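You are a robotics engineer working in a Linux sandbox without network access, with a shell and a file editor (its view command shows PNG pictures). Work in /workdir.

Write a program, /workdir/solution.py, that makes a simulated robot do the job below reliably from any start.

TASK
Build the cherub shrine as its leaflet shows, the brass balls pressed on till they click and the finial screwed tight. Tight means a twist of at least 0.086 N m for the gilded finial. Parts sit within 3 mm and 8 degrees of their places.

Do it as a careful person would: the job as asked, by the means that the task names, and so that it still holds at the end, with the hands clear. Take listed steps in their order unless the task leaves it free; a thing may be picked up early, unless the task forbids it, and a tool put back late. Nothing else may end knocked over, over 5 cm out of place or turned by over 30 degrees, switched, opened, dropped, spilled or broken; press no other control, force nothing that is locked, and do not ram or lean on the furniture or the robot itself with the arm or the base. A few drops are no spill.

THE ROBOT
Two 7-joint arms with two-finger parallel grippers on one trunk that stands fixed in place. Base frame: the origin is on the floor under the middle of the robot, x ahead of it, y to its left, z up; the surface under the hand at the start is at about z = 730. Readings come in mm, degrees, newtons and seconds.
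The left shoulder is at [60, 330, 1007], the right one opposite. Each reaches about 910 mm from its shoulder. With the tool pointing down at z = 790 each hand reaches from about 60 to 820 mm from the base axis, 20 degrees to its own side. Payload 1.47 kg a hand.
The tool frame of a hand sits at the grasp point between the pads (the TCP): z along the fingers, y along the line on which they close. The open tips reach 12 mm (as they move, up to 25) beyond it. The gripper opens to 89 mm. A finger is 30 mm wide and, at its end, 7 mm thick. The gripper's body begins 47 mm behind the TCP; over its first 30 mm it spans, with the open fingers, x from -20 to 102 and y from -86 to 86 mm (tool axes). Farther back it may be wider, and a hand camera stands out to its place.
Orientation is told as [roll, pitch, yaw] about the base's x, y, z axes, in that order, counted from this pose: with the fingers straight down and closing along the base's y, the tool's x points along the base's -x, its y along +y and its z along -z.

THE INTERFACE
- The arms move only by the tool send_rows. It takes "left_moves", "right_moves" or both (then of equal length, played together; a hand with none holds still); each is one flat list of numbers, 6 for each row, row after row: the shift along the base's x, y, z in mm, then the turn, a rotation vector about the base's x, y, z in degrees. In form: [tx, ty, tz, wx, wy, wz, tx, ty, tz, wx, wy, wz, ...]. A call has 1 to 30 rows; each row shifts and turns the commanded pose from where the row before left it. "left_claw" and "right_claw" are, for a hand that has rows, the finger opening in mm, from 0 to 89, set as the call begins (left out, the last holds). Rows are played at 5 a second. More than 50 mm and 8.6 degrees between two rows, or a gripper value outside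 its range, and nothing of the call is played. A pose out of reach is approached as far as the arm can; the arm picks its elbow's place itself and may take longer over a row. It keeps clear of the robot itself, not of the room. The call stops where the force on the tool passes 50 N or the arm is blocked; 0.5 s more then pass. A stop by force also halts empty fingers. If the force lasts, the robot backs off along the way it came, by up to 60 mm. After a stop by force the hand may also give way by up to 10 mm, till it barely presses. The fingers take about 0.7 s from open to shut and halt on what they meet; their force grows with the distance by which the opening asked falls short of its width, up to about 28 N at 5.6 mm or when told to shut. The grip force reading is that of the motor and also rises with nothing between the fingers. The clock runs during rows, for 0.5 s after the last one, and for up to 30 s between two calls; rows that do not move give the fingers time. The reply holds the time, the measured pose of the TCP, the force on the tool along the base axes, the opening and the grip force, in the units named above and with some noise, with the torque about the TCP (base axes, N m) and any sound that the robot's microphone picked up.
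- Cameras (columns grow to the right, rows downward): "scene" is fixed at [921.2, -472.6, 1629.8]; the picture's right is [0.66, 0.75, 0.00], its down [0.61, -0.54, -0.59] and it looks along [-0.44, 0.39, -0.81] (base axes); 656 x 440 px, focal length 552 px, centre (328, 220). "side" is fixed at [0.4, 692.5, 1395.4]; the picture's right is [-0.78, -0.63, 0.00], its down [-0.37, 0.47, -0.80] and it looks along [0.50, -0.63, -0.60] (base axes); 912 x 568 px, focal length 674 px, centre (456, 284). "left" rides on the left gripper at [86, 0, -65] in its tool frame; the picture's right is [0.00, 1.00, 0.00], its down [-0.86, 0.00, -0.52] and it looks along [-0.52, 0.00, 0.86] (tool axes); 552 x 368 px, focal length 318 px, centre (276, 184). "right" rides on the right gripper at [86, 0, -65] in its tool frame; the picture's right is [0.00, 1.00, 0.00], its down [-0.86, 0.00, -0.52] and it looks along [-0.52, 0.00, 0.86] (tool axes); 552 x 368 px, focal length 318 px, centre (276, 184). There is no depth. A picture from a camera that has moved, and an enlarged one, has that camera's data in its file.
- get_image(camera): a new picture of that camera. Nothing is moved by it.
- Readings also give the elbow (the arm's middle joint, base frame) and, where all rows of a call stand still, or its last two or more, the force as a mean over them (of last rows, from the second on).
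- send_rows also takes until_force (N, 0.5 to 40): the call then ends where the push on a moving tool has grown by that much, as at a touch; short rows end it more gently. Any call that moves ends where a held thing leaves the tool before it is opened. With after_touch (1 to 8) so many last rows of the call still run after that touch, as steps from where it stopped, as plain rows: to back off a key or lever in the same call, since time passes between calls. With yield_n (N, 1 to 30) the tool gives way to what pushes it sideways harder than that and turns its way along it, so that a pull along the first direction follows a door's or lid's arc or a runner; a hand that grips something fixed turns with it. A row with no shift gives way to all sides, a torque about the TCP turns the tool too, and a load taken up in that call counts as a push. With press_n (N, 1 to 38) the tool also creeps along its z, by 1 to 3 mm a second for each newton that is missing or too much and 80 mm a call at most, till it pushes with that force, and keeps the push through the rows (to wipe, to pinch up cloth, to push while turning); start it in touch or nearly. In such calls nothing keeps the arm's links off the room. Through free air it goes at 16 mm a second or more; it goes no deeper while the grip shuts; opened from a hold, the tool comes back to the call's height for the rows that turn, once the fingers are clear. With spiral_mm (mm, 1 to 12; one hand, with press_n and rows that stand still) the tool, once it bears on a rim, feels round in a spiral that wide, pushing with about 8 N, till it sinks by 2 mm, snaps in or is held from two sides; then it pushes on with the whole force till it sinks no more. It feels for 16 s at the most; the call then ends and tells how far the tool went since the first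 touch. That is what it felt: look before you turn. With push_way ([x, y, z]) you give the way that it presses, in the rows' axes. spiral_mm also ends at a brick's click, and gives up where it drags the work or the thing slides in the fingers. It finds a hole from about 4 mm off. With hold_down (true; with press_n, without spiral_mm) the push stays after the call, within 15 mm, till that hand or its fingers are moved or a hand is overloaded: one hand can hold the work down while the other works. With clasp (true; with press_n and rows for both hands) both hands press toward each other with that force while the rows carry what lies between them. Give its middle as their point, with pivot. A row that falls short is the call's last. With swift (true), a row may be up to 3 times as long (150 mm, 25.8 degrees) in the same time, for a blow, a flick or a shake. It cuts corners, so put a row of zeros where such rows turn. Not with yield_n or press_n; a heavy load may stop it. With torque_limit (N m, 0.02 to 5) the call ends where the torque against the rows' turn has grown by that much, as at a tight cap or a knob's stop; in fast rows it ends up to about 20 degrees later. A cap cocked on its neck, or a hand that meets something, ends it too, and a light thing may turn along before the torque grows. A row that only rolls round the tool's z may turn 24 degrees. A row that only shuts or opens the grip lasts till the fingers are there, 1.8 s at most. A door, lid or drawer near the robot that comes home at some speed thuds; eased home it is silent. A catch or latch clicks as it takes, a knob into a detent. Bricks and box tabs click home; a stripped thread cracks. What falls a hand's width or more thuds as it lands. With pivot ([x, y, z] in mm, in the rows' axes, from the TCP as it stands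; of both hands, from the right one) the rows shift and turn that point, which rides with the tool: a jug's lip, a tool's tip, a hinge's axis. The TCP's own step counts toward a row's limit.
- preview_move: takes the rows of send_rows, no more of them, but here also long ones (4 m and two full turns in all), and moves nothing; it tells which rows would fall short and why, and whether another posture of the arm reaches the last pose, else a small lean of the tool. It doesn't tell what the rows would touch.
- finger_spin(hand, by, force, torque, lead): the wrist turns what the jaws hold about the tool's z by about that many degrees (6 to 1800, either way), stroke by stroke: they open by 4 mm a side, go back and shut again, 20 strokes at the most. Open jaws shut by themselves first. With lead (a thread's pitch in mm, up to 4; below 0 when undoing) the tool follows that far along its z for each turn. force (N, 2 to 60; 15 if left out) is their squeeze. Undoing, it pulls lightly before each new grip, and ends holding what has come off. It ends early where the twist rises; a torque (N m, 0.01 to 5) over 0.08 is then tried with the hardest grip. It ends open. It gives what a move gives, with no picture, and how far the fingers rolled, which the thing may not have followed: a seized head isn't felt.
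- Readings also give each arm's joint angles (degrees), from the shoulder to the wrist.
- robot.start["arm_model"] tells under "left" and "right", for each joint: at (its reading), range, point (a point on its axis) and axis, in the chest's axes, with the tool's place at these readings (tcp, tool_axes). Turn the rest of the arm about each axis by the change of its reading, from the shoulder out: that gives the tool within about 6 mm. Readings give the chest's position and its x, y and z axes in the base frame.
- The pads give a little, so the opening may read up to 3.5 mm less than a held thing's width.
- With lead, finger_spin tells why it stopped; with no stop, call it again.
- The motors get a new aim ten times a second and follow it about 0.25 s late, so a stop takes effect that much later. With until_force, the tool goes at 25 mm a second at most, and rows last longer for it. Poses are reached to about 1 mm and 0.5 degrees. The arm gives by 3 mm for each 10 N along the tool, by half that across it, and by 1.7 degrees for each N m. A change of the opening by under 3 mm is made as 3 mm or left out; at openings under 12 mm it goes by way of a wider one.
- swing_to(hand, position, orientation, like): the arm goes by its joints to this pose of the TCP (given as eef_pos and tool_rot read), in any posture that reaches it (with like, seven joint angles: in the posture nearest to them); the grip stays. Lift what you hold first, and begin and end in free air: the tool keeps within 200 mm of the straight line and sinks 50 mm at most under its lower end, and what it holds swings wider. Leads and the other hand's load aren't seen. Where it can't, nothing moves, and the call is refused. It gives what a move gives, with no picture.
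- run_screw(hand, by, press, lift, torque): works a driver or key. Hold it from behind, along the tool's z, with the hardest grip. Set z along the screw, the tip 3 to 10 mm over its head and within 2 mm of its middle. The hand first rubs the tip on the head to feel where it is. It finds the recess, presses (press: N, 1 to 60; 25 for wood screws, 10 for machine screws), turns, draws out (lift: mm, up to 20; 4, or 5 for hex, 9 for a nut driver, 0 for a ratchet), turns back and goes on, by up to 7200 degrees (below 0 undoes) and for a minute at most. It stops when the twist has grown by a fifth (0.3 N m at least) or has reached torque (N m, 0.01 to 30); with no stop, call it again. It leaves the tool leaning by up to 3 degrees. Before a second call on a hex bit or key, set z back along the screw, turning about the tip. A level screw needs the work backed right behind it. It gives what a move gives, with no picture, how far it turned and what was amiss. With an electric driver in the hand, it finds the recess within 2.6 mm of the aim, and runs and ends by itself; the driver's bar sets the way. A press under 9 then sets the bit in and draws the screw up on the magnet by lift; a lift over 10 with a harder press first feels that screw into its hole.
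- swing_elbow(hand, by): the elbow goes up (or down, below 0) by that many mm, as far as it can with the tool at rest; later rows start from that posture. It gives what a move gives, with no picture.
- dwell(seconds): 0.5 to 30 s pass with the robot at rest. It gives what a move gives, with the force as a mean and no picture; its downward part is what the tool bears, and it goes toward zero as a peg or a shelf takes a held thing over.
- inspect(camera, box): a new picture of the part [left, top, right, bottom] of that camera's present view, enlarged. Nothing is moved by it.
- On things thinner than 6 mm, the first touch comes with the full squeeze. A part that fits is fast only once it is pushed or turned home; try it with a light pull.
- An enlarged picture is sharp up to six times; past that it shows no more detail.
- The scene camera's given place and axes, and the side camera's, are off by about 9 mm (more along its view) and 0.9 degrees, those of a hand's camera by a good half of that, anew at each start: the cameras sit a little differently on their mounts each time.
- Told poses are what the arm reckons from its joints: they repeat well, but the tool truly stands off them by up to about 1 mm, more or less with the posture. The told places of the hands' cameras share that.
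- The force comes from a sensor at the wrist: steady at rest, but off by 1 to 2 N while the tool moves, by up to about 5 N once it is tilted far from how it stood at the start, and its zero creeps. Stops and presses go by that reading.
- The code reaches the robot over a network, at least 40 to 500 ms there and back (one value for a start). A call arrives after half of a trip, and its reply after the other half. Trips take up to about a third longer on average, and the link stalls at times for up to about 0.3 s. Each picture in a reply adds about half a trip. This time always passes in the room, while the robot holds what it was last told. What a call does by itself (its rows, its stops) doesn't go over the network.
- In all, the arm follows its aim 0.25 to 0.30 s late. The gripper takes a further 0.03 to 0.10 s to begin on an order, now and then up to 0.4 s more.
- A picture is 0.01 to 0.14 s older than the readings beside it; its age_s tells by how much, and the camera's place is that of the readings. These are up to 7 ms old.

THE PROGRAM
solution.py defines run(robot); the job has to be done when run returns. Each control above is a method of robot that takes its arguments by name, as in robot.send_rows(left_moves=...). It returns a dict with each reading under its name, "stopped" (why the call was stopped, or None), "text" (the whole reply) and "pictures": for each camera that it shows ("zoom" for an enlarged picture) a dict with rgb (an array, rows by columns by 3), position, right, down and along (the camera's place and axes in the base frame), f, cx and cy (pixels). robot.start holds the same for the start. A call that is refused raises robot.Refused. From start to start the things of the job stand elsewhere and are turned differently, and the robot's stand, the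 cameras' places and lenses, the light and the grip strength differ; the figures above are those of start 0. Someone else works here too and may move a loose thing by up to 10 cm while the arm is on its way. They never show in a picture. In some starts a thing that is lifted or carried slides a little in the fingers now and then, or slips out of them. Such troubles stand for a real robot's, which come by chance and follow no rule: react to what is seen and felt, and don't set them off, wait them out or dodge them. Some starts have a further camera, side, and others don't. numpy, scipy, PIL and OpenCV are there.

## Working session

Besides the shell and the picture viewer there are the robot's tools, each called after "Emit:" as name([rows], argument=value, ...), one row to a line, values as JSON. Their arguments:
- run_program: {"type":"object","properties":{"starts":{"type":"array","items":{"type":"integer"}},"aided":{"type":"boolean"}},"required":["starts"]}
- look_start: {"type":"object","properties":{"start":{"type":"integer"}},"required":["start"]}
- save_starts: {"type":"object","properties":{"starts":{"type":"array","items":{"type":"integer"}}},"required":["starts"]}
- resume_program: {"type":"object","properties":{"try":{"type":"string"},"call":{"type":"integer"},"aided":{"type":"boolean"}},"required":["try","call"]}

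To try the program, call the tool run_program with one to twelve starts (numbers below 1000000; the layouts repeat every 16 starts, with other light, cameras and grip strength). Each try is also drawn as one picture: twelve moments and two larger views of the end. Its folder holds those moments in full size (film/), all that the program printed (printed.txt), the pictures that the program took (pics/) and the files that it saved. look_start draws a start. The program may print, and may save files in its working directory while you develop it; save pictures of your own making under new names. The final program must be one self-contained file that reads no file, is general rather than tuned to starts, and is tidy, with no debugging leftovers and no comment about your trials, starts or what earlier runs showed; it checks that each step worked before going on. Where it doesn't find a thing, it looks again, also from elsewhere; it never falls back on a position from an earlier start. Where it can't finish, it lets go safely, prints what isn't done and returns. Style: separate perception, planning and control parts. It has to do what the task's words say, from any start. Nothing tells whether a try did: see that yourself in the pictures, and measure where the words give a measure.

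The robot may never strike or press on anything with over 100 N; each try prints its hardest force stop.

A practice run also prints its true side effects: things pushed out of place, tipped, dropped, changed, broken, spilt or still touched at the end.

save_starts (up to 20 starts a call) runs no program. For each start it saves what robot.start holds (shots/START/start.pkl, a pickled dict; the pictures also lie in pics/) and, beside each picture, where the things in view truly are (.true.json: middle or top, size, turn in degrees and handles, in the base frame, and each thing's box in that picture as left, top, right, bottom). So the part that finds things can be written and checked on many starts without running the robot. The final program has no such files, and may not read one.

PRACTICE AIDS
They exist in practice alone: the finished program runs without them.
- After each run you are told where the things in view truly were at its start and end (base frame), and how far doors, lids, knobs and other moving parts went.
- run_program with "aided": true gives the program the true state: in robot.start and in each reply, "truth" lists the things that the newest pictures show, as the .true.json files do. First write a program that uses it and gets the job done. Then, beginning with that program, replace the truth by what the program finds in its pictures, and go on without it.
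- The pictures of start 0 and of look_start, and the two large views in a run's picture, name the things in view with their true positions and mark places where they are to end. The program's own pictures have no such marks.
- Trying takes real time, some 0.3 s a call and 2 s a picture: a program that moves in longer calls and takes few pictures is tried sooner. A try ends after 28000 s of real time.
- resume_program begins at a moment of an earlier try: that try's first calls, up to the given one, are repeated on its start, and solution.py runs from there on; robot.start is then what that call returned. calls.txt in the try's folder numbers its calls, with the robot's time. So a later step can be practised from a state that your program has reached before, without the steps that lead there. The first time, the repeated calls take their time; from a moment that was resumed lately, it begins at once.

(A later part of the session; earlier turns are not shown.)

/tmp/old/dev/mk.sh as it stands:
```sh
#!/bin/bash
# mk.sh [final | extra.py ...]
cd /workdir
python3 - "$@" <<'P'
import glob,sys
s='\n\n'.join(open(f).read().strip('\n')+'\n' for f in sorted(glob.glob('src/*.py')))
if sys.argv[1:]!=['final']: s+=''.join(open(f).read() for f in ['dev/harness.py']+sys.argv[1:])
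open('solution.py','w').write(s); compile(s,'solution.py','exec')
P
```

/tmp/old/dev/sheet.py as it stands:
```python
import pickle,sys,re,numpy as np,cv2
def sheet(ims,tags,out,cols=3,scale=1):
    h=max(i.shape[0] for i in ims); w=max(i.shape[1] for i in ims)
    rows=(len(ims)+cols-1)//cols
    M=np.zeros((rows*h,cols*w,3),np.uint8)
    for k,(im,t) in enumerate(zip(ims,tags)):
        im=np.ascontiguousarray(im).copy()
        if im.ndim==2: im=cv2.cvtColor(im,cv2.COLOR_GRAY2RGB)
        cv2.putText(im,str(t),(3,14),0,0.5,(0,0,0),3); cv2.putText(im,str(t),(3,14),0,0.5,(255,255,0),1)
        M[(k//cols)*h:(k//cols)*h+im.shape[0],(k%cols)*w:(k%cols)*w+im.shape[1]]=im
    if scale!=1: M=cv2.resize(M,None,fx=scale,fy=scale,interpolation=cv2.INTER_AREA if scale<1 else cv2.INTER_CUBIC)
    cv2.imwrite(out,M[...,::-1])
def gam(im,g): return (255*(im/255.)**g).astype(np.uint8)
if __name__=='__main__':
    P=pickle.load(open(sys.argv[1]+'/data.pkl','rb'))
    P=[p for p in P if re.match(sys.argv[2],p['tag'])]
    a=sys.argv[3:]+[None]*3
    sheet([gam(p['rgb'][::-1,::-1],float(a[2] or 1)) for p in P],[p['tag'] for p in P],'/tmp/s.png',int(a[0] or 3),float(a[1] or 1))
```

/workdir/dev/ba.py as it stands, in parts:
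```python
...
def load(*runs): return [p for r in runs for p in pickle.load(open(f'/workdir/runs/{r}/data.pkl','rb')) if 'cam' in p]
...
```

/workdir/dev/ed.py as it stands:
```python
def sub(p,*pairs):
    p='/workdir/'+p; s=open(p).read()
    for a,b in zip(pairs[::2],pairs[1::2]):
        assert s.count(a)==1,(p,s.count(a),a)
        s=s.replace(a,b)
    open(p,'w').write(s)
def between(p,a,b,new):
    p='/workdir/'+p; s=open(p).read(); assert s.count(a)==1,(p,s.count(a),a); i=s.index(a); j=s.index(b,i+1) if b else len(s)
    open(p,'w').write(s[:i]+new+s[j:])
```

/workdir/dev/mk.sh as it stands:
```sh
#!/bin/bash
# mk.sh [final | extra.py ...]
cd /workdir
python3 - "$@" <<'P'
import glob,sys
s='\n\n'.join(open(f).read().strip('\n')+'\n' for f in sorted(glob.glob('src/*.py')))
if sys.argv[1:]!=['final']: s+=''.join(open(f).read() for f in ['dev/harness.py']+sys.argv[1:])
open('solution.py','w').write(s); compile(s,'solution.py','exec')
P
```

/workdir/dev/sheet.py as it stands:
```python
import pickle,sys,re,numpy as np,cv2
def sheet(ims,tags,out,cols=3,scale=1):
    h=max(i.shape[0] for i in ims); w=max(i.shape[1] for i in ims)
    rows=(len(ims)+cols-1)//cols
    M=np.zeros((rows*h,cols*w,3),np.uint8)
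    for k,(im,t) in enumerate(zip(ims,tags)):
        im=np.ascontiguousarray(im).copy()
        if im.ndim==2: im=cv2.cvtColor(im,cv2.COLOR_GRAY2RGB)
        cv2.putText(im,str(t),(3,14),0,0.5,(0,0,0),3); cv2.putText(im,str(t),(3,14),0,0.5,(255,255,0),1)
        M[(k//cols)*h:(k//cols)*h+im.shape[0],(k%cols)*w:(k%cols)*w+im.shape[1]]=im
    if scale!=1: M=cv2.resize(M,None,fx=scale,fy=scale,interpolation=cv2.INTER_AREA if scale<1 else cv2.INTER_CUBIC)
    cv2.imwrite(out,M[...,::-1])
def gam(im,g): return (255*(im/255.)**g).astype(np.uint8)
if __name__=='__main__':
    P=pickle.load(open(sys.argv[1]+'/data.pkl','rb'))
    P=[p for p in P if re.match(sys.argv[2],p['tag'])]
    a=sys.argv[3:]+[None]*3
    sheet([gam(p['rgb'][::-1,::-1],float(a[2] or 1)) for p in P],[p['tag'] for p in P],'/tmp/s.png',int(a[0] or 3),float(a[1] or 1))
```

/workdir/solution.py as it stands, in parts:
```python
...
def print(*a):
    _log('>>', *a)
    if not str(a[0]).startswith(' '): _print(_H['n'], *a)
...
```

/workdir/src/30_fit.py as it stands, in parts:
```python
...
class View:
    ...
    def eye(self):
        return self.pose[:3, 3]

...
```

Emit:
resume_program(try="056_start117", call=418, aided=true)

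```text
start 117: the program ran to its end; ended at 1429 s after 379 calls; force stops 0; side effects: none; picture: runs/060_start117/film.png
truly, at the start (base frame, mm): black plinth middle [606.0, 28.0, 777.0], turned -10.0 degrees; turned leg middle [703.0, 243.0, 757.0], turned -168.0 degrees; turned leg middle [696.0, 197.0, 757.0], turned -44.0 degrees; turned leg middle [450.0, 99.0, 757.0], turned 73.0 degrees; turned leg middle [397.0, 408.0, 757.0], turned 30.0 degrees; black deck middle [513.0, 308.0, 757.0], turned -15.0 degrees; gilded timer case middle [591.0, 540.0, 755.0], turned -174.0 degrees; cherub panel middle [667.0, -250.0, 807.0], turned -90.0 degrees; resin wing middle [660.0, -122.0, 775.0], turned -90.0 degrees; candle cup middle [418.0, -37.0, 753.0], turned 135.0 degrees; little candle middle [558.0, -82.0, 766.0], turned 56.0 degrees; resin wing middle [590.0, -122.0, 775.0], turned -90.0 degrees; candle cup middle [426.0, 35.0, 753.0], turned -63.0 degrees; little candle middle [602.0, -293.0, 766.0], turned 7.0 degrees; halo cog middle [377.0, 177.0, 748.0], turned 85.0 degrees; oval medallion middle [590.0, -240.0, 764.0], turned -90.0 degrees
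truly, at the end (base frame, mm): black plinth middle [606.0, 29.0, 777.0], turned -10.0 degrees; turned leg middle [535.0, 31.0, 777.0], turned 177.0 degrees; turned leg middle [684.0, 66.0, 777.0], turned -29.0 degrees; turned leg middle [674.0, 7.0, 777.0], turned 29.0 degrees; black deck middle [610.0, 48.0, 807.0], turned -10.0 degrees; gilded timer case middle [611.0, 56.0, 870.0], turned -10.0 degrees; cherub panel middle [605.0, 19.0, 861.0], turned -10.0 degrees; resin wing middle [526.0, 75.0, 913.0], turned 170.0 degrees; candle cup middle [533.0, -7.0, 773.0], turned 15.0 degrees; little candle middle [663.0, -30.0, 797.0], turned -97.0 degrees; resin wing middle [696.0, 46.0, 913.0], turned -10.0 degrees; candle cup middle [663.0, -30.0, 773.0], turned -123.0 degrees; little candle middle [533.0, -7.0, 797.0], turned -38.0 degrees; halo cog middle [610.0, 56.0, 927.0], turned -97.0 degrees; oval medallion middle [598.0, -23.0, 775.0], turned -10.0 degrees; brass ball middle [536.0, 31.0, 815.0], turned -102.0 degrees
379 21 []
calls 379 robot s 1429.1 real 1260 cpu 26
```

```bash
cd /workdir; dev/mk.sh final; cp solution.py bak/final_061.py; tar czf bak/src_061.tgz src; grep -n -A5 "torque asked" runs/060_start117/log.txt | cut -c1-220; grep -n "^>> Step\|^MOVE" runs/060_start117/log.txt | cut -c1-150; python3 - <<'P'
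import numpy as np
a=np.radians(10); R=np.array([[np.cos(a),-np.sin(a)],[np.sin(a),np.cos(a)]])
for n,p in dict(w1=(526,75),w2=(696,46),case=(611,56),panel=(605,19),med=(598,-23)).items(): print(n,(R@(np.array(p)-(606,29))).round(1))
P
diff bak/final_056.py solution.py
```

```text
372:216 t1189/949 l finger_spin {by: 800 torque: 0.1 lead: 1} -> [610.9 57.1 957.1] [0.0 0.0 61.8] F[0.2 -0.7 0.4] g38.8 T[0.08 0.01 0.0] fingers rolled: 540.0 strokes: 5 stopped: the twist at the wrist rose to the torqu
373-217 t1190/953 l send_rows {moves: 2x[0.0 0.0 0.0 0.0 0.0 0.0] claw: 0.0} -> [610.9 57.1 957.1] [0.0 0.0 61.8] F[0.3 -0.6 0.6] g26.0  
374-218 t1191/958 l send_rows {torque_limit: 0.1 moves: 2x[0.0 0.0 0.0 0.0 0.0 -1.8]} -> [611.0 57.0 957.1] [-0.1 0.0 60.2] F[0.7 -1.0 0.5] g26.0  
375-219 t1193/962 l send_rows {moves: 2x[0.0 0.0 0.0 0.0 0.0 0.0] claw: 36.6} -> [611.0 57.1 957.1] [-0.1 0.0 60.2] F[0.3 -0.6 0.4] g36.9  
376-220 t1195/964 l send_rows {moves: 6x[-0.1 0.1 70.0 0.0 0.0 0.0]} -> [610.7 56.8 1026.4] [-0.1 0.1 60.1] F[0.4 -0.6 0.4] g36.9  
377-CK 220 do cup
19:MOVE left cherub panel [585, -19, 791] up0.6 s0.56 -> [ 430.    0. 1080.] cost 463.8 w 8 lean 38.0 43.0
144:MOVE left wing [591, -119, 775] up1.0 s0.62 -> [693.  44. 913.] cost 1.9 w 5.6 lean 5.0 7.0
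203:MOVE right wing [662, -120, 775] up1.0 s0.78 -> [527.  73. 913.] cost 0.3 w 5.6 lean 3.0 0.0
261:MOVE left cog [378, 179, 748] up1.0 s0.44 -> [611.  55. 927.] cost 0.2 w 16 lean 0.0 0.0
304:MOVE left finial [653, 321, 755] up0.0 s0.52 -> [ 416. -136.  759.] cost 38.0 w 25.6 lean 14.0 53.0
328:MOVE left finial [416, -136, 759] up1.0 s0.52 -> [609.  55. 950.] cost 0.0 w 25.6 lean 0.0 0.0
378:MOVE left cup [419, -34, 754] up1.0 s0.63 -> [533.  -7. 773.] cost 5.1 w 22 lean 7.0 7.0
424:MOVE right cup [427, 37, 754] up1.0 s0.68 -> [663. -30. 773.] cost 5.7 w 22 lean 15.0 15.0
468:MOVE right candle [603, -292, 769] up1.0 s0.50 -> [533.  -7. 800.] cost 2.2 w 14 lean 7.0 7.0
512:MOVE right candle [535, -158, 750] up-0.0 s0.44 -> [663. -30. 800.] cost 34.0 w 14 lean 53.0 37.0
592:MOVE right medallion [591, -238, 764] up1.0 s0.69 -> [598. -24. 774.] cost 12.3 w 56 lean 15.0 15.0
w1 [-86.8  31.4]
w2 [85.7 32.4]
case [ 0.2 27.5]
panel [  0.8 -10. ]
med [  1.2 -52.6]
1653a1654
>     grip: Grip = None
1676c1677
<             grasps += [Grasp(tool, grip.width, cost, not depth) for tool in fitting(tools, grip.width, kind)]
---
>             grasps += [Grasp(tool, grip.width, cost, not depth, grip=grip) for tool in fitting(tools, grip.width, kind)]
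1886c1887
<     """Finds the moves that bring a part of a kind to a seat, in the scene as it stands."""
---
>     """Finds the moves that bring a part of a kind to a seat, in the scene as it stands, without the `barred` grips."""
1888c1889
<     def __init__(self, scene, arms, kind, seat=None):
---
>     def __init__(self, scene, arms, kind, seat=None, barred=()):
1890c1891
<         self.grasps, self._known = grasps_of(kind), {}
---
>         self.grasps, self._known = [grasp for grasp in grasps_of(kind) if grasp.grip not in barred], {}
2301a2303,2305
>             if grasp.width < 10:  # Beside the panel's foot a finger lands on the relief; nearly shut, it gets deeper.
>                 self.set_gap(grasp.width + 4.5)
>                 self.slide(self.tool @ shift(z=4), pace=0.7, until_force=2)
2592c2596,2597
< MOST_SETBACKS = 10
---
> RECOIL = 1.8  # How far the wrist turns the case back in its play as it ends a spin at a torque.
> MOST_SETBACKS = 15
2599c2604,2605
<     let go in its seat but hasn't been seen to sit there.
---
>     let go in its seat but hasn't been seen to sit there. `barred` are the makeshift grips
>     that have missed a part as it lies.
2604c2610
<         self.setbacks, self.unchecked, self.faults = 0, None, []
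---
>         self.setbacks, self.unchecked, self.barred, self.faults = 0, None, [], []
2607c2613
<         planner = Planner(self.scene, list(self.hands), part.kind, seat)
---
>         planner = Planner(self.scene, list(self.hands), part.kind, seat, self.barred)
2626a2633,2634
>         makeshift = move.grasp.cost >= MAKESHIFT
>         self.barred += [move.grasp.grip] * makeshift
2627a2636
>         self.barred.clear()
2629,2630c2638
<         dangling = move.grasp.rough or move.grasp.cost >= MAKESHIFT
<         self.lift(hand, scene.sunk(seen), further=dangling * seen.shape.radius)
---
>         self.lift(hand, scene.sunk(seen), further=(makeshift or move.grasp.rough) * seen.shape.radius)
2817c2825
<         If it binds early, it is started anew.
---
>         If it binds early, it is started anew. At last the case is turned straight again by it.
2828a2837,2839
>                     hand.set_gap(0)
>                     hand.play([[0, 0, 0, 0, 0, -RECOIL / 2]] * 2, torque_limit=TIGHTENING)
>                     hand.set_gap(hand.grasp.opening)
2914a2926
>         self.barred.clear()
```

View /workdir/runs/060_start117/film.png

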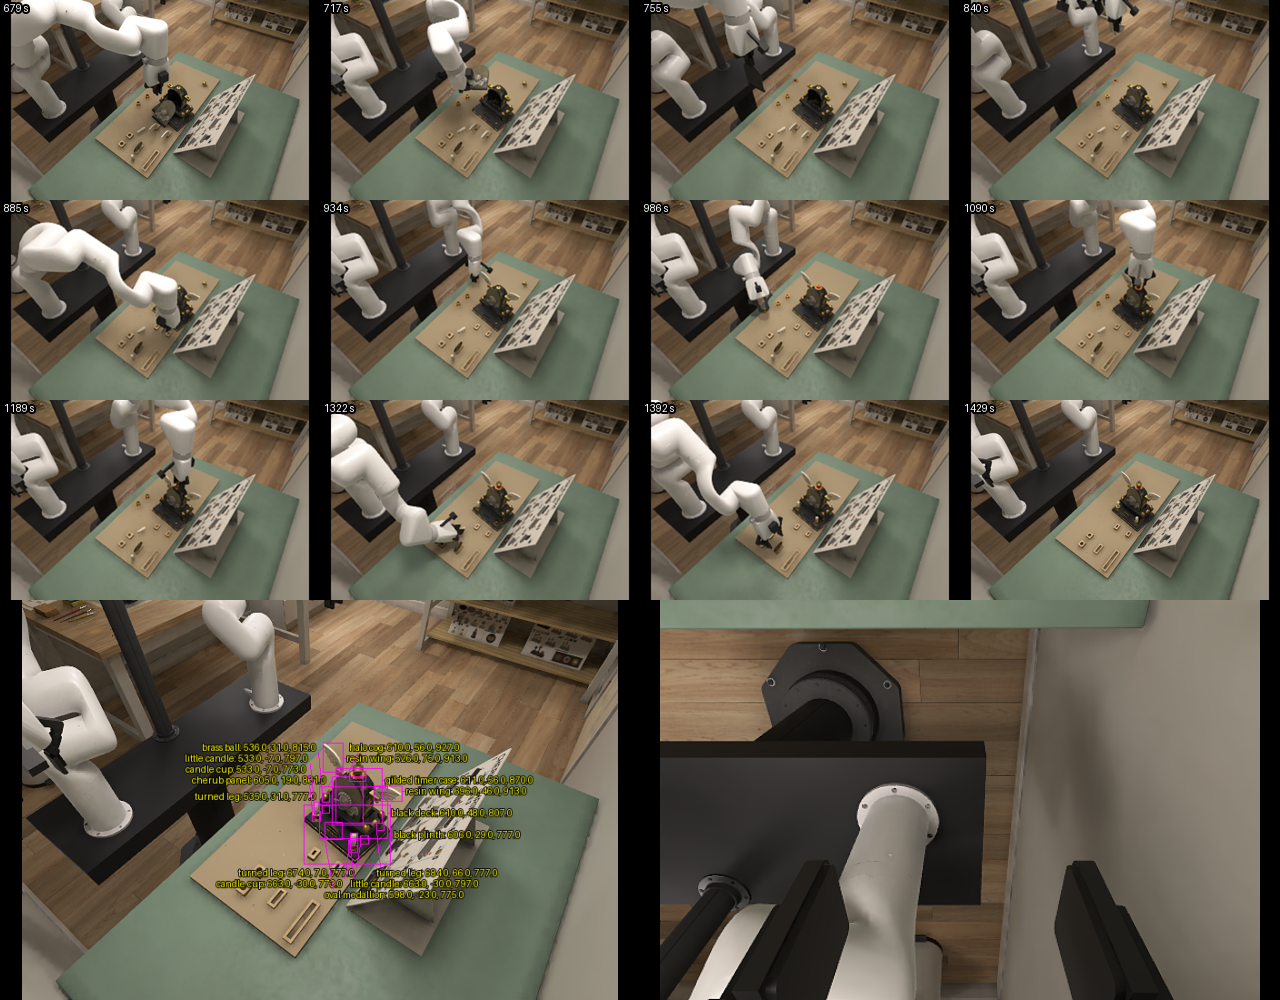

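```bash
cd /workdir/dev; python3 - <<'P'
from ed import *
sub('src/80_job.py','RECOIL = 1.8  # How far the wrist turns the case back in its play as it ends a spin at a torque.','RECOIL = 1.8  # How far the case is left turned back in its play when a spin stops at its torque.')
P
cd ..; dev/mk.sh final; cp solution.py bak/final_061.py; tar czf bak/src_061.tgz src; md5sum solution.py; awk 'length>120' solution.py; grep -n "open(\|pickle\|truth\|_H\b" solution.py
```

```text
3b2572bdca6667bd19b25f20df380442  solution.py
```

Emit:
run_program(starts=[122,123,124,125,126,127,128,129,130,131,132,133])

```text
start 122: the program ran to its end; ended at 1660 s after 1035 calls; force stops 0; side effects: none; picture: runs/061_start122/film.png
truly, at the start (base frame, mm): black plinth middle [478.0, 3.0, 777.0], turned -89.0 degrees; turned leg middle [358.0, 223.0, 757.0], turned -79.0 degrees; turned leg middle [355.0, 51.0, 757.0], turned -64.0 degrees; turned leg middle [636.0, 138.0, 757.0], turned -80.0 degrees; turned leg middle [440.0, 342.0, 757.0], turned 12.0 degrees; black deck middle [480.0, 225.0, 757.0], turned -90.0 degrees; gilded timer case middle [579.0, 489.0, 755.0], turned 179.0 degrees; cherub panel middle [617.0, -300.0, 807.0], turned -90.0 degrees; resin wing middle [610.0, -172.0, 775.0], turned -90.0 degrees; candle cup middle [502.0, -172.0, 753.0], turned -95.0 degrees; little candle middle [378.0, -97.0, 766.0], turned -50.0 degrees; resin wing middle [540.0, -172.0, 775.0], turned -90.0 degrees; candle cup middle [644.0, -211.0, 753.0], turned 81.0 degrees; little candle middle [570.0, -290.0, 766.0], turned -105.0 degrees; halo cog middle [590.0, 160.0, 748.0], turned -90.0 degrees; oval medallion middle [540.0, -290.0, 764.0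], turned -90.0 degrees
truly, at the end (base frame, mm): black plinth middle [477.0, 3.0, 777.0], turned -89.0 degrees; turned leg middle [465.0, 73.0, 777.0], turned 146.0 degrees; turned leg middle [468.0, -68.0, 777.0], turned 176.0 degrees; turned leg middle [528.0, -66.0, 777.0], turned -171.0 degrees; turned leg middle [525.0, 74.0, 777.0], turned -3.0 degrees; black deck middle [497.0, 3.0, 807.0], turned -88.0 degrees; gilded timer case middle [505.0, 3.0, 870.0], turned -89.0 degrees; cherub panel middle [467.0, 2.0, 861.0], turned -88.0 degrees; resin wing middle [507.0, 89.0, 913.0], turned 91.0 degrees; candle cup middle [430.0, -65.0, 773.0], turned 100.0 degrees; little candle middle [427.0, 68.0, 797.0], turned -140.0 degrees; resin wing middle [510.0, -83.0, 913.0], turned -89.0 degrees; candle cup middle [427.0, 68.0, 773.0], turned 126.0 degrees; little candle middle [430.0, -64.0, 797.0], turned 75.0 degrees; halo cog middle [505.0, 3.0, 927.0], turned 179.0 degrees; oval medallion middle [424.0, 2.0, 775.0], turned -89.0 degrees
Step 1: the leg slipped out of the fingers.
Step 1: the leg slipped out of the fingers.
Step 20: the medallion doesn't go into its seat.
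Step 20: the medallion doesn't go into its seat.
Step 20: the medallion doesn't go into its seat.
The shrine is built.

start 123: the program ran to its end; ended at 1163 s after 677 calls; force stops 0; side effects: none; picture: runs/061_start123/film.png
truly, at the start (base frame, mm): black plinth middle [475.0, 100.0, 777.0], turned -90.0 degrees; turned leg middle [385.0, 435.0, 757.0], turned -176.0 degrees; turned leg middle [237.0, 340.0, 740.0], turned -90.0 degrees; turned leg middle [243.0, 248.0, 740.0], turned 88.0 degrees; turned leg middle [239.0, 389.0, 740.0], turned 91.0 degrees; black deck middle [430.0, 325.0, 757.0], turned -90.0 degrees; gilded timer case middle [598.0, 467.0, 816.0], turned 172.0 degrees; cherub panel middle [567.0, -200.0, 807.0], turned -90.0 degrees; resin wing middle [560.0, -72.0, 775.0], turned -90.0 degrees; candle cup middle [301.0, -103.0, 753.0], turned -32.0 degrees; little candle middle [582.0, 41.0, 766.0], turned -28.0 degrees; resin wing middle [490.0, -72.0, 775.0], turned -90.0 degrees; candle cup middle [307.0, -234.0, 753.0], turned -174.0 degrees; little candle middle [452.0, -293.0, 754.0], turned -83.0 degrees; halo cog middle [562.0, 260.0, 748.0], turned -94.0 degrees; oval medallion middle [490.0, -190.0, 764.0], turned -90.0 degrees
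truly, at the end (base frame, mm): black plinth middle [473.0, 101.0, 777.0], turned -90.0 degrees; turned leg middle [523.0, 171.0, 777.0], turned -27.0 degrees; turned leg middle [464.0, 30.0, 777.0], turned 87.0 degrees; turned leg middle [523.0, 31.0, 777.0], turned -109.0 degrees; turned leg middle [463.0, 171.0, 777.0], turned 131.0 degrees; black deck middle [493.0, 101.0, 807.0], turned -89.0 degrees; gilded timer case middle [501.0, 101.0, 870.0], turned -90.0 degrees; cherub panel middle [464.0, 100.0, 861.0], turned -89.0 degrees; resin wing middle [505.0, 187.0, 913.0], turned 90.0 degrees; candle cup middle [425.0, 167.0, 773.0], turned 118.0 degrees; little candle middle [426.0, 35.0, 797.0], turned 136.0 degrees; resin wing middle [505.0, 15.0, 913.0], turned -90.0 degrees; candle cup middle [425.0, 35.0, 773.0], turned 126.0 degrees; little candle middle [425.0, 167.0, 797.0], turned 37.0 degrees; halo cog middle [501.0, 101.0, 927.0], turned -80.0 degrees; oval medallion middle [421.0, 100.0, 775.0], turned -90.0 degrees
The shrine is built.

start 124: the program ran to its end; ended at 1119 s after 660 calls; force stops 0; side effects: none; picture: runs/061_start124/film.png
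truly, at the start (base frame, mm): black plinth middle [448.0, 87.0, 777.0], turned -5.0 degrees; turned leg middle [349.0, 365.0, 757.0], turned -173.0 degrees; turned leg middle [327.0, 278.0, 757.0], turned 174.0 degrees; turned leg middle [288.0, 210.0, 740.0], turned -86.0 degrees; turned leg middle [409.0, 303.0, 757.0], turned -117.0 degrees; black deck middle [480.0, 325.0, 757.0], turned -90.0 degrees; gilded timer case middle [657.0, 385.0, 816.0], turned 145.0 degrees; cherub panel middle [617.0, -200.0, 807.0], turned -90.0 degrees; resin wing middle [610.0, -72.0, 775.0], turned -90.0 degrees; candle cup middle [377.0, -168.0, 753.0], turned -142.0 degrees; little candle middle [606.0, -300.0, 737.0], turned 180.0 degrees; resin wing middle [540.0, -72.0, 775.0], turned -90.0 degrees; candle cup middle [551.0, -313.0, 742.0], turned -176.0 degrees; little candle middle [607.0, -9.0, 766.0], turned -117.0 degrees; halo cog middle [603.0, 265.0, 748.0], turned -78.0 degrees; oval medallion middle [540.0, -190.0, 764.0], turned -90.0 degrees
truly, at the end (base frame, mm): black plinth middle [448.0, 87.0, 777.0], turned -4.0 degrees; turned leg middle [377.0, 82.0, 777.0], turned -128.0 degrees; turned leg middle [382.0, 142.0, 777.0], turned -110.0 degrees; turned leg middle [517.0, 72.0, 777.0], turned 162.0 degrees; turned leg middle [522.0, 131.0, 777.0], turned 3.0 degrees; black deck middle [450.0, 107.0, 807.0], turned -4.0 degrees; gilded timer case middle [451.0, 115.0, 870.0], turned -5.0 degrees; cherub panel middle [447.0, 78.0, 861.0], turned -5.0 degrees; resin wing middle [365.0, 126.0, 913.0], turned 175.0 degrees; candle cup middle [378.0, 44.0, 773.0], turned 22.0 degrees; little candle middle [509.0, 34.0, 797.0], turned 165.0 degrees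; resin wing middle [537.0, 111.0, 913.0], turned -5.0 degrees; candle cup middle [509.0, 34.0, 773.0], turned -161.0 degrees; little candle middle [379.0, 44.0, 797.0], turned -132.0 degrees; halo cog middle [450.0, 114.0, 927.0], turned 145.0 degrees; oval medallion middle [443.0, 35.0, 775.0], turned -4.0 degrees
The shrine is built.

start 125: the program ran to its end; ended at 1265 s after 759 calls; force stops 0; side effects: none; picture: runs/061_start125/film.png
truly, at the start (base frame, mm): black plinth middle [537.0, 29.0, 777.0], turned 2.0 degrees; turned leg middle [578.0, 132.0, 757.0], turned -45.0 degrees; turned leg middle [393.0, 157.0, 757.0], turned -33.0 degrees; turned leg middle [501.0, 404.0, 757.0], turned 73.0 degrees; turned leg middle [299.0, 237.0, 741.0], turned -85.0 degrees; black deck middle [480.0, 275.0, 757.0], turned -90.0 degrees; gilded timer case middle [615.0, 384.0, 816.0], turned 11.0 degrees; cherub panel middle [617.0, -250.0, 807.0], turned -90.0 degrees; resin wing middle [610.0, -122.0, 775.0], turned -90.0 degrees; candle cup middle [350.0, -353.0, 742.0], turned 1.0 degrees; little candle middle [369.0, 23.0, 766.0], turned -167.0 degrees; resin wing middle [540.0, -122.0, 775.0], turned -90.0 degrees; candle cup middle [628.0, -348.0, 741.0], turned 0.0 degrees; little candle middle [506.0, -312.0, 766.0], turned 64.0 degrees; halo cog middle [634.0, 167.0, 748.0], turned 44.0 degrees; oval medallion middle [540.0, -240.0, 764.0], turned -90.0 degrees
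truly, at the end (base frame, mm): black plinth middle [536.0, 27.0, 777.0], turned 2.0 degrees; turned leg middle [604.0, 80.0, 777.0], turned -75.0 degrees; turned leg middle [464.0, 74.0, 777.0], turned -78.0 degrees; turned leg middle [466.0, 14.0, 777.0], turned -137.0 degrees; turned leg middle [606.0, 20.0, 777.0], turned 104.0 degrees; black deck middle [534.0, 47.0, 807.0], turned 2.0 degrees; gilded timer case middle [534.0, 54.0, 870.0], turned 2.0 degrees; cherub panel middle [535.0, 17.0, 861.0], turned 3.0 degrees; resin wing middle [447.0, 54.0, 913.0], turned -178.0 degrees; candle cup middle [472.0, -23.0, 773.0], turned -74.0 degrees; little candle middle [604.0, -19.0, 797.0], turned -166.0 degrees; resin wing middle [620.0, 62.0, 913.0], turned 2.0 degrees; candle cup middle [604.0, -19.0, 773.0], turned 52.0 degrees; little candle middle [472.0, -23.0, 797.0], turned 5.0 degrees; halo cog middle [534.0, 54.0, 927.0], turned -91.0 degrees; oval medallion middle [537.0, -25.0, 775.0], turned 2.0 degrees
Step 5: the deck isn't where it was.
Step 5: the deck slipped out of the fingers.
Step 11: the cherub panel slipped out of the fingers.
The shrine is built.

start 126: the program ran to its end; ended at 1449 s after 860 calls; force stops 0; side effects: none; picture: runs/061_start126/film.png
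truly, at the start (base frame, mm): black plinth middle [396.0, 18.0, 777.0], turned 13.0 degrees; turned leg middle [564.0, 194.0, 757.0], turned -23.0 degrees; turned leg middle [355.0, 306.0, 757.0], turned -47.0 degrees; turned leg middle [339.0, 156.0, 757.0], turned -133.0 degrees; turned leg middle [427.0, 145.0, 757.0], turned -96.0 degrees; black deck middle [514.0, 337.0, 757.0], turned 93.0 degrees; gilded timer case middle [602.0, 335.0, 816.0], turned -90.0 degrees; cherub panel middle [617.0, -250.0, 807.0], turned -90.0 degrees; resin wing middle [610.0, -122.0, 775.0], turned -90.0 degrees; candle cup middle [421.0, -338.0, 742.0], turned -45.0 degrees; little candle middle [478.0, -360.0, 754.0], turned 18.0 degrees; resin wing middle [540.0, -122.0, 775.0], turned -90.0 degrees; candle cup middle [642.0, -34.0, 753.0], turned 92.0 degrees; little candle middle [532.0, -179.0, 766.0], turned 89.0 degrees; halo cog middle [612.0, 145.0, 748.0], turned 159.0 degrees; oval medallion middle [540.0, -240.0, 764.0], turned -90.0 degrees
truly, at the end (base frame, mm): black plinth middle [396.0, 17.0, 777.0], turned 12.0 degrees; turned leg middle [453.0, 81.0, 777.0], turned 21.0 degrees; turned leg middle [466.0, 22.0, 777.0], turned -62.0 degrees; turned leg middle [317.0, 51.0, 777.0], turned 167.0 degrees; turned leg middle [329.0, -7.0, 777.0], turned -111.0 degrees; black deck middle [391.0, 36.0, 807.0], turned 13.0 degrees; gilded timer case middle [389.0, 44.0, 870.0], turned 12.0 degrees; cherub panel middle [397.0, 8.0, 861.0], turned 13.0 degrees; resin wing middle [304.0, 30.0, 913.0], turned -168.0 degrees; candle cup middle [471.0, -16.0, 773.0], turned -45.0 degrees; little candle middle [471.0, -16.0, 797.0], turned -131.0 degrees; resin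 wing middle [473.0, 66.0, 913.0], turned 12.0 degrees; candle cup middle [342.0, -44.0, 773.0], turned -88.0 degrees; little candle middle [342.0, -44.0, 797.0], turned 29.0 degrees; halo cog middle [389.0, 44.0, 927.0], turned 100.0 degrees; oval medallion middle [407.0, -34.0, 775.0], turned 12.0 degrees
Step 20: the medallion doesn't go into its seat.
Step 20: the medallion doesn't go into its seat.
Step 20: the medallion doesn't go into its seat.
The shrine is built.

start 127: the program ran to its end; ended at 1360 s after 824 calls; force stops 0; side effects: none; picture: runs/061_start127/film.png
truly, at the start (base frame, mm): black plinth middle [487.0, -61.0, 777.0], turned 180.0 degrees; turned leg middle [334.0, 126.0, 740.0], turned 90.0 degrees; turned leg middle [344.0, 76.0, 740.0], turned 88.0 degrees; turned leg middle [435.0, 236.0, 757.0], turned 141.0 degrees; turned leg middle [551.0, 363.0, 740.0], turned -2.0 degrees; black deck middle [530.0, 175.0, 757.0], turned -90.0 degrees; gilded timer case middle [684.0, 276.0, 816.0], turned -22.0 degrees; cherub panel middle [667.0, -350.0, 807.0], turned -90.0 degrees; resin wing middle [660.0, -222.0, 775.0], turned -90.0 degrees; candle cup middle [652.0, -435.0, 742.0], turned -84.0 degrees; little candle middle [507.0, -449.0, 737.0], turned 0.0 degrees; resin wing middle [590.0, -222.0, 775.0], turned -90.0 degrees; candle cup middle [405.0, -262.0, 753.0], turned 88.0 degrees; little candle middle [463.0, -380.0, 766.0], turned -149.0 degrees; halo cog middle [640.0, 110.0, 748.0], turned -90.0 degrees; oval medallion middle [590.0, -340.0, 764.0], turned -90.0 degrees
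truly, at the end (base frame, mm): black plinth middle [486.0, -60.0, 777.0], turned -180.0 degrees; turned leg middle [416.0, -50.0, 777.0], turned -40.0 degrees; turned leg middle [557.0, -49.0, 777.0], turned 79.0 degrees; turned leg middle [557.0, -110.0, 777.0], turned 66.0 degrees; turned leg middle [416.0, -110.0, 777.0], turned -70.0 degrees; black deck middle [486.0, -79.0, 807.0], turned -180.0 degrees; gilded timer case middle [486.0, -87.0, 870.0], turned 179.0 degrees; cherub panel middle [486.0, -50.0, 861.0], turned -180.0 degrees; resin wing middle [572.0, -91.0, 913.0], turned -1.0 degrees; candle cup middle [420.0, -12.0, 773.0], turned 51.0 degrees; little candle middle [420.0, -12.0, 797.0], turned -75.0 degrees; resin wing middle [399.0, -91.0, 913.0], turned 179.0 degrees; candle cup middle [552.0, -12.0, 773.0], turned -121.0 degrees; little candle middle [552.0, -12.0, 797.0], turned 46.0 degrees; halo cog middle [486.0, -88.0, 927.0], turned -167.0 degrees; oval medallion middle [486.0, -8.0, 775.0], turned -180.0 degrees
Step 4: the leg doesn't go into its seat.
Step 10: the timer case slipped out of the fingers.
Step 19: the candle needed a closer look.
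The shrine is built.

start 128: the program ran to its end; ended at 1167 s after 686 calls; force stops 0; side effects: none; picture: runs/061_start128/film.png
truly, at the start (base frame, mm): black plinth middle [530.0, -47.0, 777.0], turned -27.0 degrees; turned leg middle [350.0, -2.0, 757.0], turned -106.0 degrees; turned leg middle [401.0, 126.0, 757.0], turned 95.0 degrees; turned leg middle [485.0, 315.0, 757.0], turned 76.0 degrees; turned leg middle [287.0, 326.0, 740.0], turned 85.0 degrees; black deck middle [458.0, 214.0, 757.0], turned 164.0 degrees; gilded timer case middle [636.0, 278.0, 816.0], turned -100.0 degrees; cherub panel middle [608.0, -349.0, 807.0], turned -91.0 degrees; resin wing middle [603.0, -221.0, 775.0], turned -91.0 degrees; candle cup middle [565.0, -245.0, 753.0], turned 52.0 degrees; little candle middle [345.0, -230.0, 766.0], turned 93.0 degrees; resin wing middle [533.0, -220.0, 775.0], turned -91.0 degrees; candle cup middle [378.0, -85.0, 753.0], turned -155.0 degrees; little candle middle [519.0, -403.0, 766.0], turned 27.0 degrees; halo cog middle [618.0, 161.0, 748.0], turned 108.0 degrees; oval medallion middle [531.0, -338.0, 764.0], turned -91.0 degrees
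truly, at the end (base frame, mm): black plinth middle [531.0, -48.0, 777.0], turned -27.0 degrees; turned leg middle [464.0, -25.0, 777.0], turned 103.0 degrees; turned leg middle [492.0, 29.0, 777.0], turned -55.0 degrees; turned leg middle [616.0, -35.0, 777.0], turned 92.0 degrees; turned leg middle [589.0, -89.0, 777.0], turned 110.0 degrees; black deck middle [540.0, -30.0, 807.0], turned -27.0 degrees; gilded timer case middle [544.0, -23.0, 870.0], turned -28.0 degrees; cherub panel middle [527.0, -56.0, 861.0], turned -27.0 degrees; resin wing middle [469.0, 20.0, 913.0], turned 152.0 degrees; candle cup middle [451.0, -60.0, 773.0], turned -159.0 degrees; little candle middle [450.0, -60.0, 797.0], turned 167.0 degrees; resin wing middle [622.0, -59.0, 913.0], turned -28.0 degrees; candle cup middle [568.0, -121.0, 773.0], turned -65.0 degrees; little candle middle [568.0, -121.0, 797.0], turned -17.0 degrees; halo cog middle [543.0, -23.0, 927.0], turned 49.0 degrees; oval medallion middle [507.0, -94.0, 775.0], turned -27.0 degrees
The shrine is built.

start 129: the program ran to its end; ended at 1078 s after 632 calls; force stops 0; side effects: none; picture: runs/061_start129/film.png
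truly, at the start (base frame, mm): black plinth middle [525.0, 50.0, 777.0], turned -90.0 degrees; turned leg middle [539.0, 387.0, 757.0], turned -4.0 degrees; turned leg middle [440.0, 404.0, 757.0], turned -154.0 degrees; turned leg middle [372.0, 104.0, 757.0], turned -66.0 degrees; turned leg middle [573.0, 212.0, 757.0], turned -30.0 degrees; black deck middle [446.0, 289.0, 757.0], turned 10.0 degrees; gilded timer case middle [634.0, 394.0, 816.0], turned 62.0 degrees; cherub panel middle [617.0, -250.0, 807.0], turned -90.0 degrees; resin wing middle [610.0, -122.0, 775.0], turned -90.0 degrees; candle cup middle [611.0, -346.0, 742.0], turned 98.0 degrees; little candle middle [346.0, -170.0, 766.0], turned -177.0 degrees; resin wing middle [540.0, -122.0, 775.0], turned -90.0 degrees; candle cup middle [391.0, -1.0, 753.0], turned 172.0 degrees; little candle middle [466.0, -137.0, 766.0], turned 149.0 degrees; halo cog middle [632.0, 161.0, 748.0], turned 159.0 degrees; oval medallion middle [540.0, -240.0, 764.0], turned -90.0 degrees
truly, at the end (base frame, mm): black plinth middle [525.0, 50.0, 777.0], turned -90.0 degrees; turned leg middle [515.0, -20.0, 777.0], turned 85.0 degrees; turned leg middle [575.0, 120.0, 777.0], turned 102.0 degrees; turned leg middle [515.0, 120.0, 777.0], turned -141.0 degrees; turned leg middle [575.0, -20.0, 777.0], turned -180.0 degrees; black deck middle [545.0, 49.0, 807.0], turned -90.0 degrees; gilded timer case middle [553.0, 49.0, 870.0], turned -91.0 degrees; cherub panel middle [516.0, 49.0, 861.0], turned -89.0 degrees; resin wing middle [558.0, 135.0, 913.0], turned 89.0 degrees; candle cup middle [477.0, -16.0, 773.0], turned 8.0 degrees; little candle middle [477.0, -16.0, 797.0], turned -177.0 degrees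; resin wing middle [557.0, -38.0, 913.0], turned -91.0 degrees; candle cup middle [477.0, 115.0, 773.0], turned 112.0 degrees; little candle middle [477.0, 115.0, 797.0], turned 29.0 degrees; halo cog middle [553.0, 49.0, 927.0], turned 115.0 degrees; oval medallion middle [472.0, 50.0, 775.0], turned -90.0 degrees
The shrine is built.

start 130: the program ran to its end; ended at 1148 s after 729 calls; force stops 0; side effects: none; picture: runs/061_start130/film.png
truly, at the start (base frame, mm): black plinth middle [475.0, -100.0, 777.0], turned -90.0 degrees; turned leg middle [342.0, -36.0, 757.0], turned -154.0 degrees; turned leg middle [429.0, 247.0, 757.0], turned -162.0 degrees; turned leg middle [289.0, -44.0, 757.0], turned 175.0 degrees; turned leg middle [309.0, 305.0, 740.0], turned -7.0 degrees; black deck middle [324.0, 97.0, 757.0], turned 175.0 degrees; gilded timer case middle [599.0, 206.0, 816.0], turned 100.0 degrees; cherub panel middle [567.0, -400.0, 807.0], turned -90.0 degrees; resin wing middle [560.0, -272.0, 775.0], turned -90.0 degrees; candle cup middle [448.0, -504.0, 742.0], turned 99.0 degrees; little candle middle [333.0, -378.0, 766.0], turned -18.0 degrees; resin wing middle [490.0, -272.0, 775.0], turned -90.0 degrees; candle cup middle [629.0, -446.0, 742.0], turned 32.0 degrees; little candle middle [341.0, -101.0, 766.0], turned 8.0 degrees; halo cog middle [354.0, 244.0, 748.0], turned 175.0 degrees; oval medallion middle [490.0, -390.0, 764.0], turned -90.0 degrees
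truly, at the end (base frame, mm): black plinth middle [474.0, -99.0, 777.0], turned -90.0 degrees; turned leg middle [464.0, -29.0, 777.0], turned 25.0 degrees; turned leg middle [525.0, -29.0, 777.0], turned -162.0 degrees; turned leg middle [525.0, -170.0, 777.0], turned 175.0 degrees; turned leg middle [464.0, -169.0, 777.0], turned 71.0 degrees; black deck middle [494.0, -100.0, 807.0], turned -90.0 degrees; gilded timer case middle [503.0, -100.0, 870.0], turned -90.0 degrees; cherub panel middle [465.0, -100.0, 861.0], turned -89.0 degrees; resin wing middle [507.0, -14.0, 913.0], turned 90.0 degrees; candle cup middle [426.0, -33.0, 773.0], turned 9.0 degrees; little candle middle [426.0, -165.0, 797.0], turned 162.0 degrees; resin wing middle [507.0, -186.0, 913.0], turned -90.0 degrees; candle cup middle [426.0, -165.0, 773.0], turned -147.0 degrees; little candle middle [426.0, -33.0, 797.0], turned -112.0 degrees; halo cog middle [502.0, -100.0, 927.0], turned 130.0 degrees; oval medallion middle [422.0, -100.0, 775.0], turned -90.0 degrees
Step 11: the cherub panel doesn't go into its seat.
The shrine is built.

start 131: the program ran to its end; ended at 1419 s after 732 calls; force stops 0; side effects: none; picture: runs/061_start131/film.png
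truly, at the start (base frame, mm): black plinth middle [575.0, 50.0, 777.0], turned -90.0 degrees; turned leg middle [400.0, 467.0, 740.0], turned 177.0 degrees; turned leg middle [404.0, 361.0, 757.0], turned -43.0 degrees; turned leg middle [346.0, 110.0, 740.0], turned 89.0 degrees; turned leg middle [376.0, 201.0, 757.0], turned 137.0 degrees; black deck middle [495.0, 417.0, 757.0], turned -88.0 degrees; gilded timer case middle [815.0, 352.0, 755.0], turned 79.0 degrees; cherub panel middle [667.0, -250.0, 807.0], turned -90.0 degrees; resin wing middle [660.0, -122.0, 775.0], turned -90.0 degrees; candle cup middle [481.0, -220.0, 753.0], turned -33.0 degrees; little candle middle [416.0, -200.0, 766.0], turned 165.0 degrees; resin wing middle [590.0, -122.0, 775.0], turned -90.0 degrees; candle cup middle [466.0, -349.0, 742.0], turned 28.0 degrees; little candle middle [647.0, -354.0, 737.0], turned -180.0 degrees; halo cog middle [376.0, 281.0, 748.0], turned -108.0 degrees; oval medallion middle [590.0, -240.0, 764.0], turned -90.0 degrees
truly, at the end (base frame, mm): black plinth middle [574.0, 50.0, 777.0], turned -90.0 degrees; turned leg middle [564.0, 120.0, 777.0], turned -93.0 degrees; turned leg middle [624.0, 121.0, 777.0], turned -163.0 degrees; turned leg middle [565.0, -20.0, 777.0], turned -26.0 degrees; turned leg middle [625.0, -20.0, 777.0], turned 123.0 degrees; black deck middle [594.0, 50.0, 807.0], turned -89.0 degrees; gilded timer case middle [602.0, 49.0, 870.0], turned -90.0 degrees; cherub panel middle [565.0, 49.0, 861.0], turned -89.0 degrees; resin wing middle [608.0, -37.0, 913.0], turned -90.0 degrees; candle cup middle [526.0, 116.0, 773.0], turned -33.0 degrees; little candle middle [526.0, 116.0, 797.0], turned 60.0 degrees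; resin wing middle [606.0, 136.0, 913.0], turned 90.0 degrees; candle cup middle [527.0, -16.0, 773.0], turned -76.0 degrees; little candle middle [527.0, -16.0, 797.0], turned 105.0 degrees; halo cog middle [602.0, 49.0, 927.0], turned -139.0 degrees; oval medallion middle [522.0, 50.0, 775.0], turned -90.0 degrees
The shrine is built.

start 132: the program ran to its end; ended at 1350 s after 693 calls; force stops 0; side effects: none; picture: runs/061_start132/film.png
truly, at the start (base frame, mm): black plinth middle [620.0, -19.0, 777.0], turned -169.0 degrees; turned leg middle [656.0, 394.0, 741.0], turned 3.0 degrees; turned leg middle [443.0, 237.0, 740.0], turned 90.0 degrees; turned leg middle [601.0, 159.0, 757.0], turned -171.0 degrees; turned leg middle [477.0, 282.0, 757.0], turned 1.0 degrees; black deck middle [591.0, 299.0, 757.0], turned -8.0 degrees; gilded timer case middle [738.0, 199.0, 816.0], turned -1.0 degrees; cherub panel middle [767.0, -300.0, 807.0], turned -90.0 degrees; resin wing middle [760.0, -172.0, 775.0], turned -90.0 degrees; candle cup middle [798.0, -175.0, 753.0], turned -127.0 degrees; little candle middle [630.0, -206.0, 766.0], turned -23.0 degrees; resin wing middle [690.0, -172.0, 775.0], turned -90.0 degrees; candle cup middle [549.0, -411.0, 742.0], turned 100.0 degrees; little candle middle [510.0, -195.0, 766.0], turned 80.0 degrees; halo cog middle [790.0, 90.0, 748.0], turned 83.0 degrees; oval medallion middle [690.0, -290.0, 764.0], turned -90.0 degrees
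truly, at the end (base frame, mm): black plinth middle [620.0, -19.0, 777.0], turned -169.0 degrees; turned leg middle [686.0, 5.0, 777.0], turned -153.0 degrees; turned leg middle [549.0, -23.0, 777.0], turned -93.0 degrees; turned leg middle [698.0, -55.0, 777.0], turned 145.0 degrees; turned leg middle [561.0, -82.0, 777.0], turned 167.0 degrees; black deck middle [624.0, -39.0, 807.0], turned -168.0 degrees; gilded timer case middle [625.0, -47.0, 870.0], turned -169.0 degrees; cherub panel middle [617.0, -10.0, 861.0], turned -168.0 degrees; resin wing middle [542.0, -69.0, 913.0], turned -169.0 degrees; candle cup middle [546.0, 15.0, 773.0], turned 115.0 degrees; little candle middle [546.0, 15.0, 797.0], turned 114.0 degrees; resin wing middle [711.0, -33.0, 913.0], turned 11.0 degrees; candle cup middle [675.0, 41.0, 773.0], turned -5.0 degrees; little candle middle [675.0, 41.0, 797.0], turned -145.0 degrees; halo cog middle [626.0, -47.0, 927.0], turned 82.0 degrees; oval medallion middle [609.0, 32.0, 775.0], turned -169.0 degrees
Step 20: the right hand was held up.
The shrine is built.

start 133: the program ran to its end; ended at 1224 s after 705 calls; force stops 0; side effects: none; picture: runs/061_start133/film.png
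truly, at the start (base frame, mm): black plinth middle [606.0, 28.0, 777.0], turned -10.0 degrees; turned leg middle [703.0, 243.0, 757.0], turned -168.0 degrees; turned leg middle [696.0, 197.0, 757.0], turned -44.0 degrees; turned leg middle [450.0, 99.0, 757.0], turned 73.0 degrees; turned leg middle [397.0, 408.0, 757.0], turned 29.0 degrees; black deck middle [513.0, 308.0, 757.0], turned -15.0 degrees; gilded timer case middle [591.0, 540.0, 755.0], turned -174.0 degrees; cherub panel middle [667.0, -250.0, 807.0], turned -90.0 degrees; resin wing middle [660.0, -122.0, 775.0], turned -90.0 degrees; candle cup middle [418.0, -37.0, 753.0], turned 135.0 degrees; little candle middle [558.0, -82.0, 766.0], turned 56.0 degrees; resin wing middle [590.0, -122.0, 775.0], turned -90.0 degrees; candle cup middle [426.0, 35.0, 753.0], turned -63.0 degrees; little candle middle [602.0, -293.0, 766.0], turned 7.0 degrees; halo cog middle [377.0, 177.0, 748.0], turned 85.0 degrees; oval medallion middle [590.0, -240.0, 764.0], turned -90.0 degrees
truly, at the end (base frame, mm): black plinth middle [606.0, 28.0, 777.0], turned -10.0 degrees; turned leg middle [535.0, 30.0, 777.0], turned 132.0 degrees; turned leg middle [545.0, 89.0, 777.0], turned -74.0 degrees; turned leg middle [684.0, 65.0, 777.0], turned 73.0 degrees; turned leg middle [673.0, 6.0, 777.0], turned 46.0 degrees; black deck middle [609.0, 48.0, 807.0], turned -10.0 degrees; gilded timer case middle [611.0, 56.0, 870.0], turned -10.0 degrees; cherub panel middle [605.0, 19.0, 861.0], turned -9.0 degrees; resin wing middle [527.0, 74.0, 913.0], turned 170.0 degrees; candle cup middle [532.0, -8.0, 773.0], turned -44.0 degrees; little candle middle [663.0, -31.0, 797.0], turned 40.0 degrees; resin wing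 middle [697.0, 46.0, 913.0], turned -10.0 degrees; candle cup middle [663.0, -31.0, 773.0], turned 87.0 degrees; little candle middle [533.0, -8.0, 797.0], turned -22.0 degrees; halo cog middle [611.0, 56.0, 927.0], turned -66.0 degrees; oval medallion middle [597.0, -23.0, 775.0], turned -10.0 degrees
Step 4: the leg slipped out of the fingers.
The shrine is built.
```

```bash
cd /workdir
python3 - <<'P'
import numpy as np
# plinth x,y,yaw ; deck ; case ; panel ; wings ; cups ; candles ; cog ; medallion
D={122:[(477,3,-89),(497,3),(505,3),(467,2),(507,89),(510,-83),(430,-65),(427,68),(427,68),(430,-64),(505,3),(424,2)],
123:[(473,101,-90),(493,101),(501,101),(464,100),(505,187),(505,15),(425,167),(425,35),(426,35),(425,167),(501,101),(421,100)],
124:[(448,87,-4),(450,107),(451,115),(447,78),(365,126),(537,111),(378,44),(509,34),(509,34),(379,44),(450,114),(443,35)],
125:[(536,27,2),(534,47),(534,54),(535,17),(447,54),(620,62),(472,-23),(604,-19),(604,-19),(472,-23),(534,54),(537,-25)],
126:[(396,17,12),(391,36),(389,44),(397,8),(304,30),(473,66),(471,-16),(342,-44),(471,-16),(342,-44),(389,44),(407,-34)],
127:[(486,-60,180),(486,-79),(486,-87),(486,-50),(572,-91),(399,-91),(420,-12),(552,-12),(420,-12),(552,-12),(486,-88),(486,-8)],
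128:[(531,-48,-27),(540,-30),(544,-23),(527,-56),(469,20),(622,-59),(451,-60),(568,-121),(450,-60),(568,-121),(543,-23),(507,-94)],
129:[(525,50,-90),(545,49),(553,49),(516,49),(558,135),(557,-38),(477,-16),(477,115),(477,-16),(477,115),(553,49),(472,50)],
130:[(474,-99,-90),(494,-100),(503,-100),(465,-100),(507,-14),(507,-186),(426,-33),(426,-165),(426,-165),(426,-33),(502,-100),(422,-100)],
131:[(574,50,-90),(594,50),(602,49),(565,49),(608,-37),(606,136),(526,116),(527,-16),(526,116),(527,-16),(602,49),(522,50)],
132:[(620,-19,-169),(624,-39),(625,-47),(617,-10),(542,-69),(711,-33),(546,15),(675,41),(546,15),(675,41),(626,-47),(609,32)],
133:[(606,28,-10),(609,48),(611,56),(605,19),(527,74),(697,46),(532,-8),(663,-31),(663,-31),(533,-8),(611,56),(597,-23)]}
N=[(0,20),(0,27.7),(0,-9.5),(86,31.7),(86,31.7)]+[(66,-48)]*4+[(0,27.7),(0,-52.3)]
for s,(p,*r) in D.items():
    a=np.radians(-p[2]); R=np.array([[np.cos(a),-np.sin(a)],[np.sin(a),np.cos(a)]])
    L=(np.array(r)-p[:2])@R.T; L[:,0]=abs(L[:,0]); print(s,np.linalg.norm(L-N,axis=1).round(1))
P
ls runs/061_start122/film; cd dev; python3 - <<'P'
import cv2, glob, json, numpy as np
from sheet import sheet, gam
ims=[]; P={122:(477,3),123:(473,101),124:(448,87),125:(536,27),126:(396,17),127:(486,-60),128:(531,-48),129:(525,50),130:(474,-99),131:(574,50),132:(620,-19),133:(606,28)}
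for s in P:
    d=f'/workdir/runs/061_start{s}'; f=sorted(glob.glob(d+'/film/*'))[-1]; im=cv2.imread(f)[...,::-1]; c=json.load(open(d+'/pics/000_scene.json'))
    v=np.array([*P[s],850])-c['position']; u=np.array([v@c['right'],v@c['down']])/(v@c['along'])*c['f']+(c['cx'],c['cy'])
    k=im.shape[1]/(2*c['cx']); u*=k; m=3.0/k
    ims.append(gam(cv2.warpAffine(im,np.c_[m*np.eye(2),220-m*u],(440,440),flags=cv2.INTER_CUBIC),.7))
print(f,im.shape); sheet(ims,list(P),'/tmp/s.png',4,1)
P
```

```text
122 [0.3 0.6 1.  0.6 0.6 1.2 0.9 0.9 0.2 0.6 0.7]
123 [0.  0.3 1.1 0.3 0.3 0.  0.  1.  0.  0.3 1. ]
124 [0.6 1.1 0.6 1.5 1.9 0.9 1.6 1.6 0.3 0.6 1.4]
125 [1.3 1.2 1.4 2.6 0.9 0.4 0.5 0.5 0.4 1.2 0.9]
126 [1.  1.2 1.  1.3 0.5 0.5 0.7 0.5 0.7 1.2 0.2]
127 [1.  0.7 0.5 0.7 1.2 0.  0.  0.  0.  0.3 0.3]
128 [0.2 0.5 0.6 0.7 0.2 1.  0.3 0.9 0.3 0.7 0.7]
129 [1.  1.  1.1 1.6 2.  0.  1.  0.  1.  1.  0.7]
130 [1.  1.6 1.1 1.6 1.6 0.  0.  0.  0.  1.  1. ]
131 [0.  1.  1.1 2.5 0.3 0.  1.  0.  1.  1.  0.3]
132 [0.4 0.9 1.2 2.5 0.9 0.5 0.7 0.5 0.7 1.1 1.1]
133 [0.6 0.7 0.7 0.2 1.9 0.7 0.4 0.4 0.4 0.7 0.5]
00_0s.png
01_45s.png
02_100s.png
03_162s.png
04_250s.png
05_389s.png
06_534s.png
07_735s.png
08_908s.png
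09_1180s.png
10_1381s.png
11_1660s.png
/workdir/runs/061_start133/film/11_1224s.png (400, 640, 3)
```

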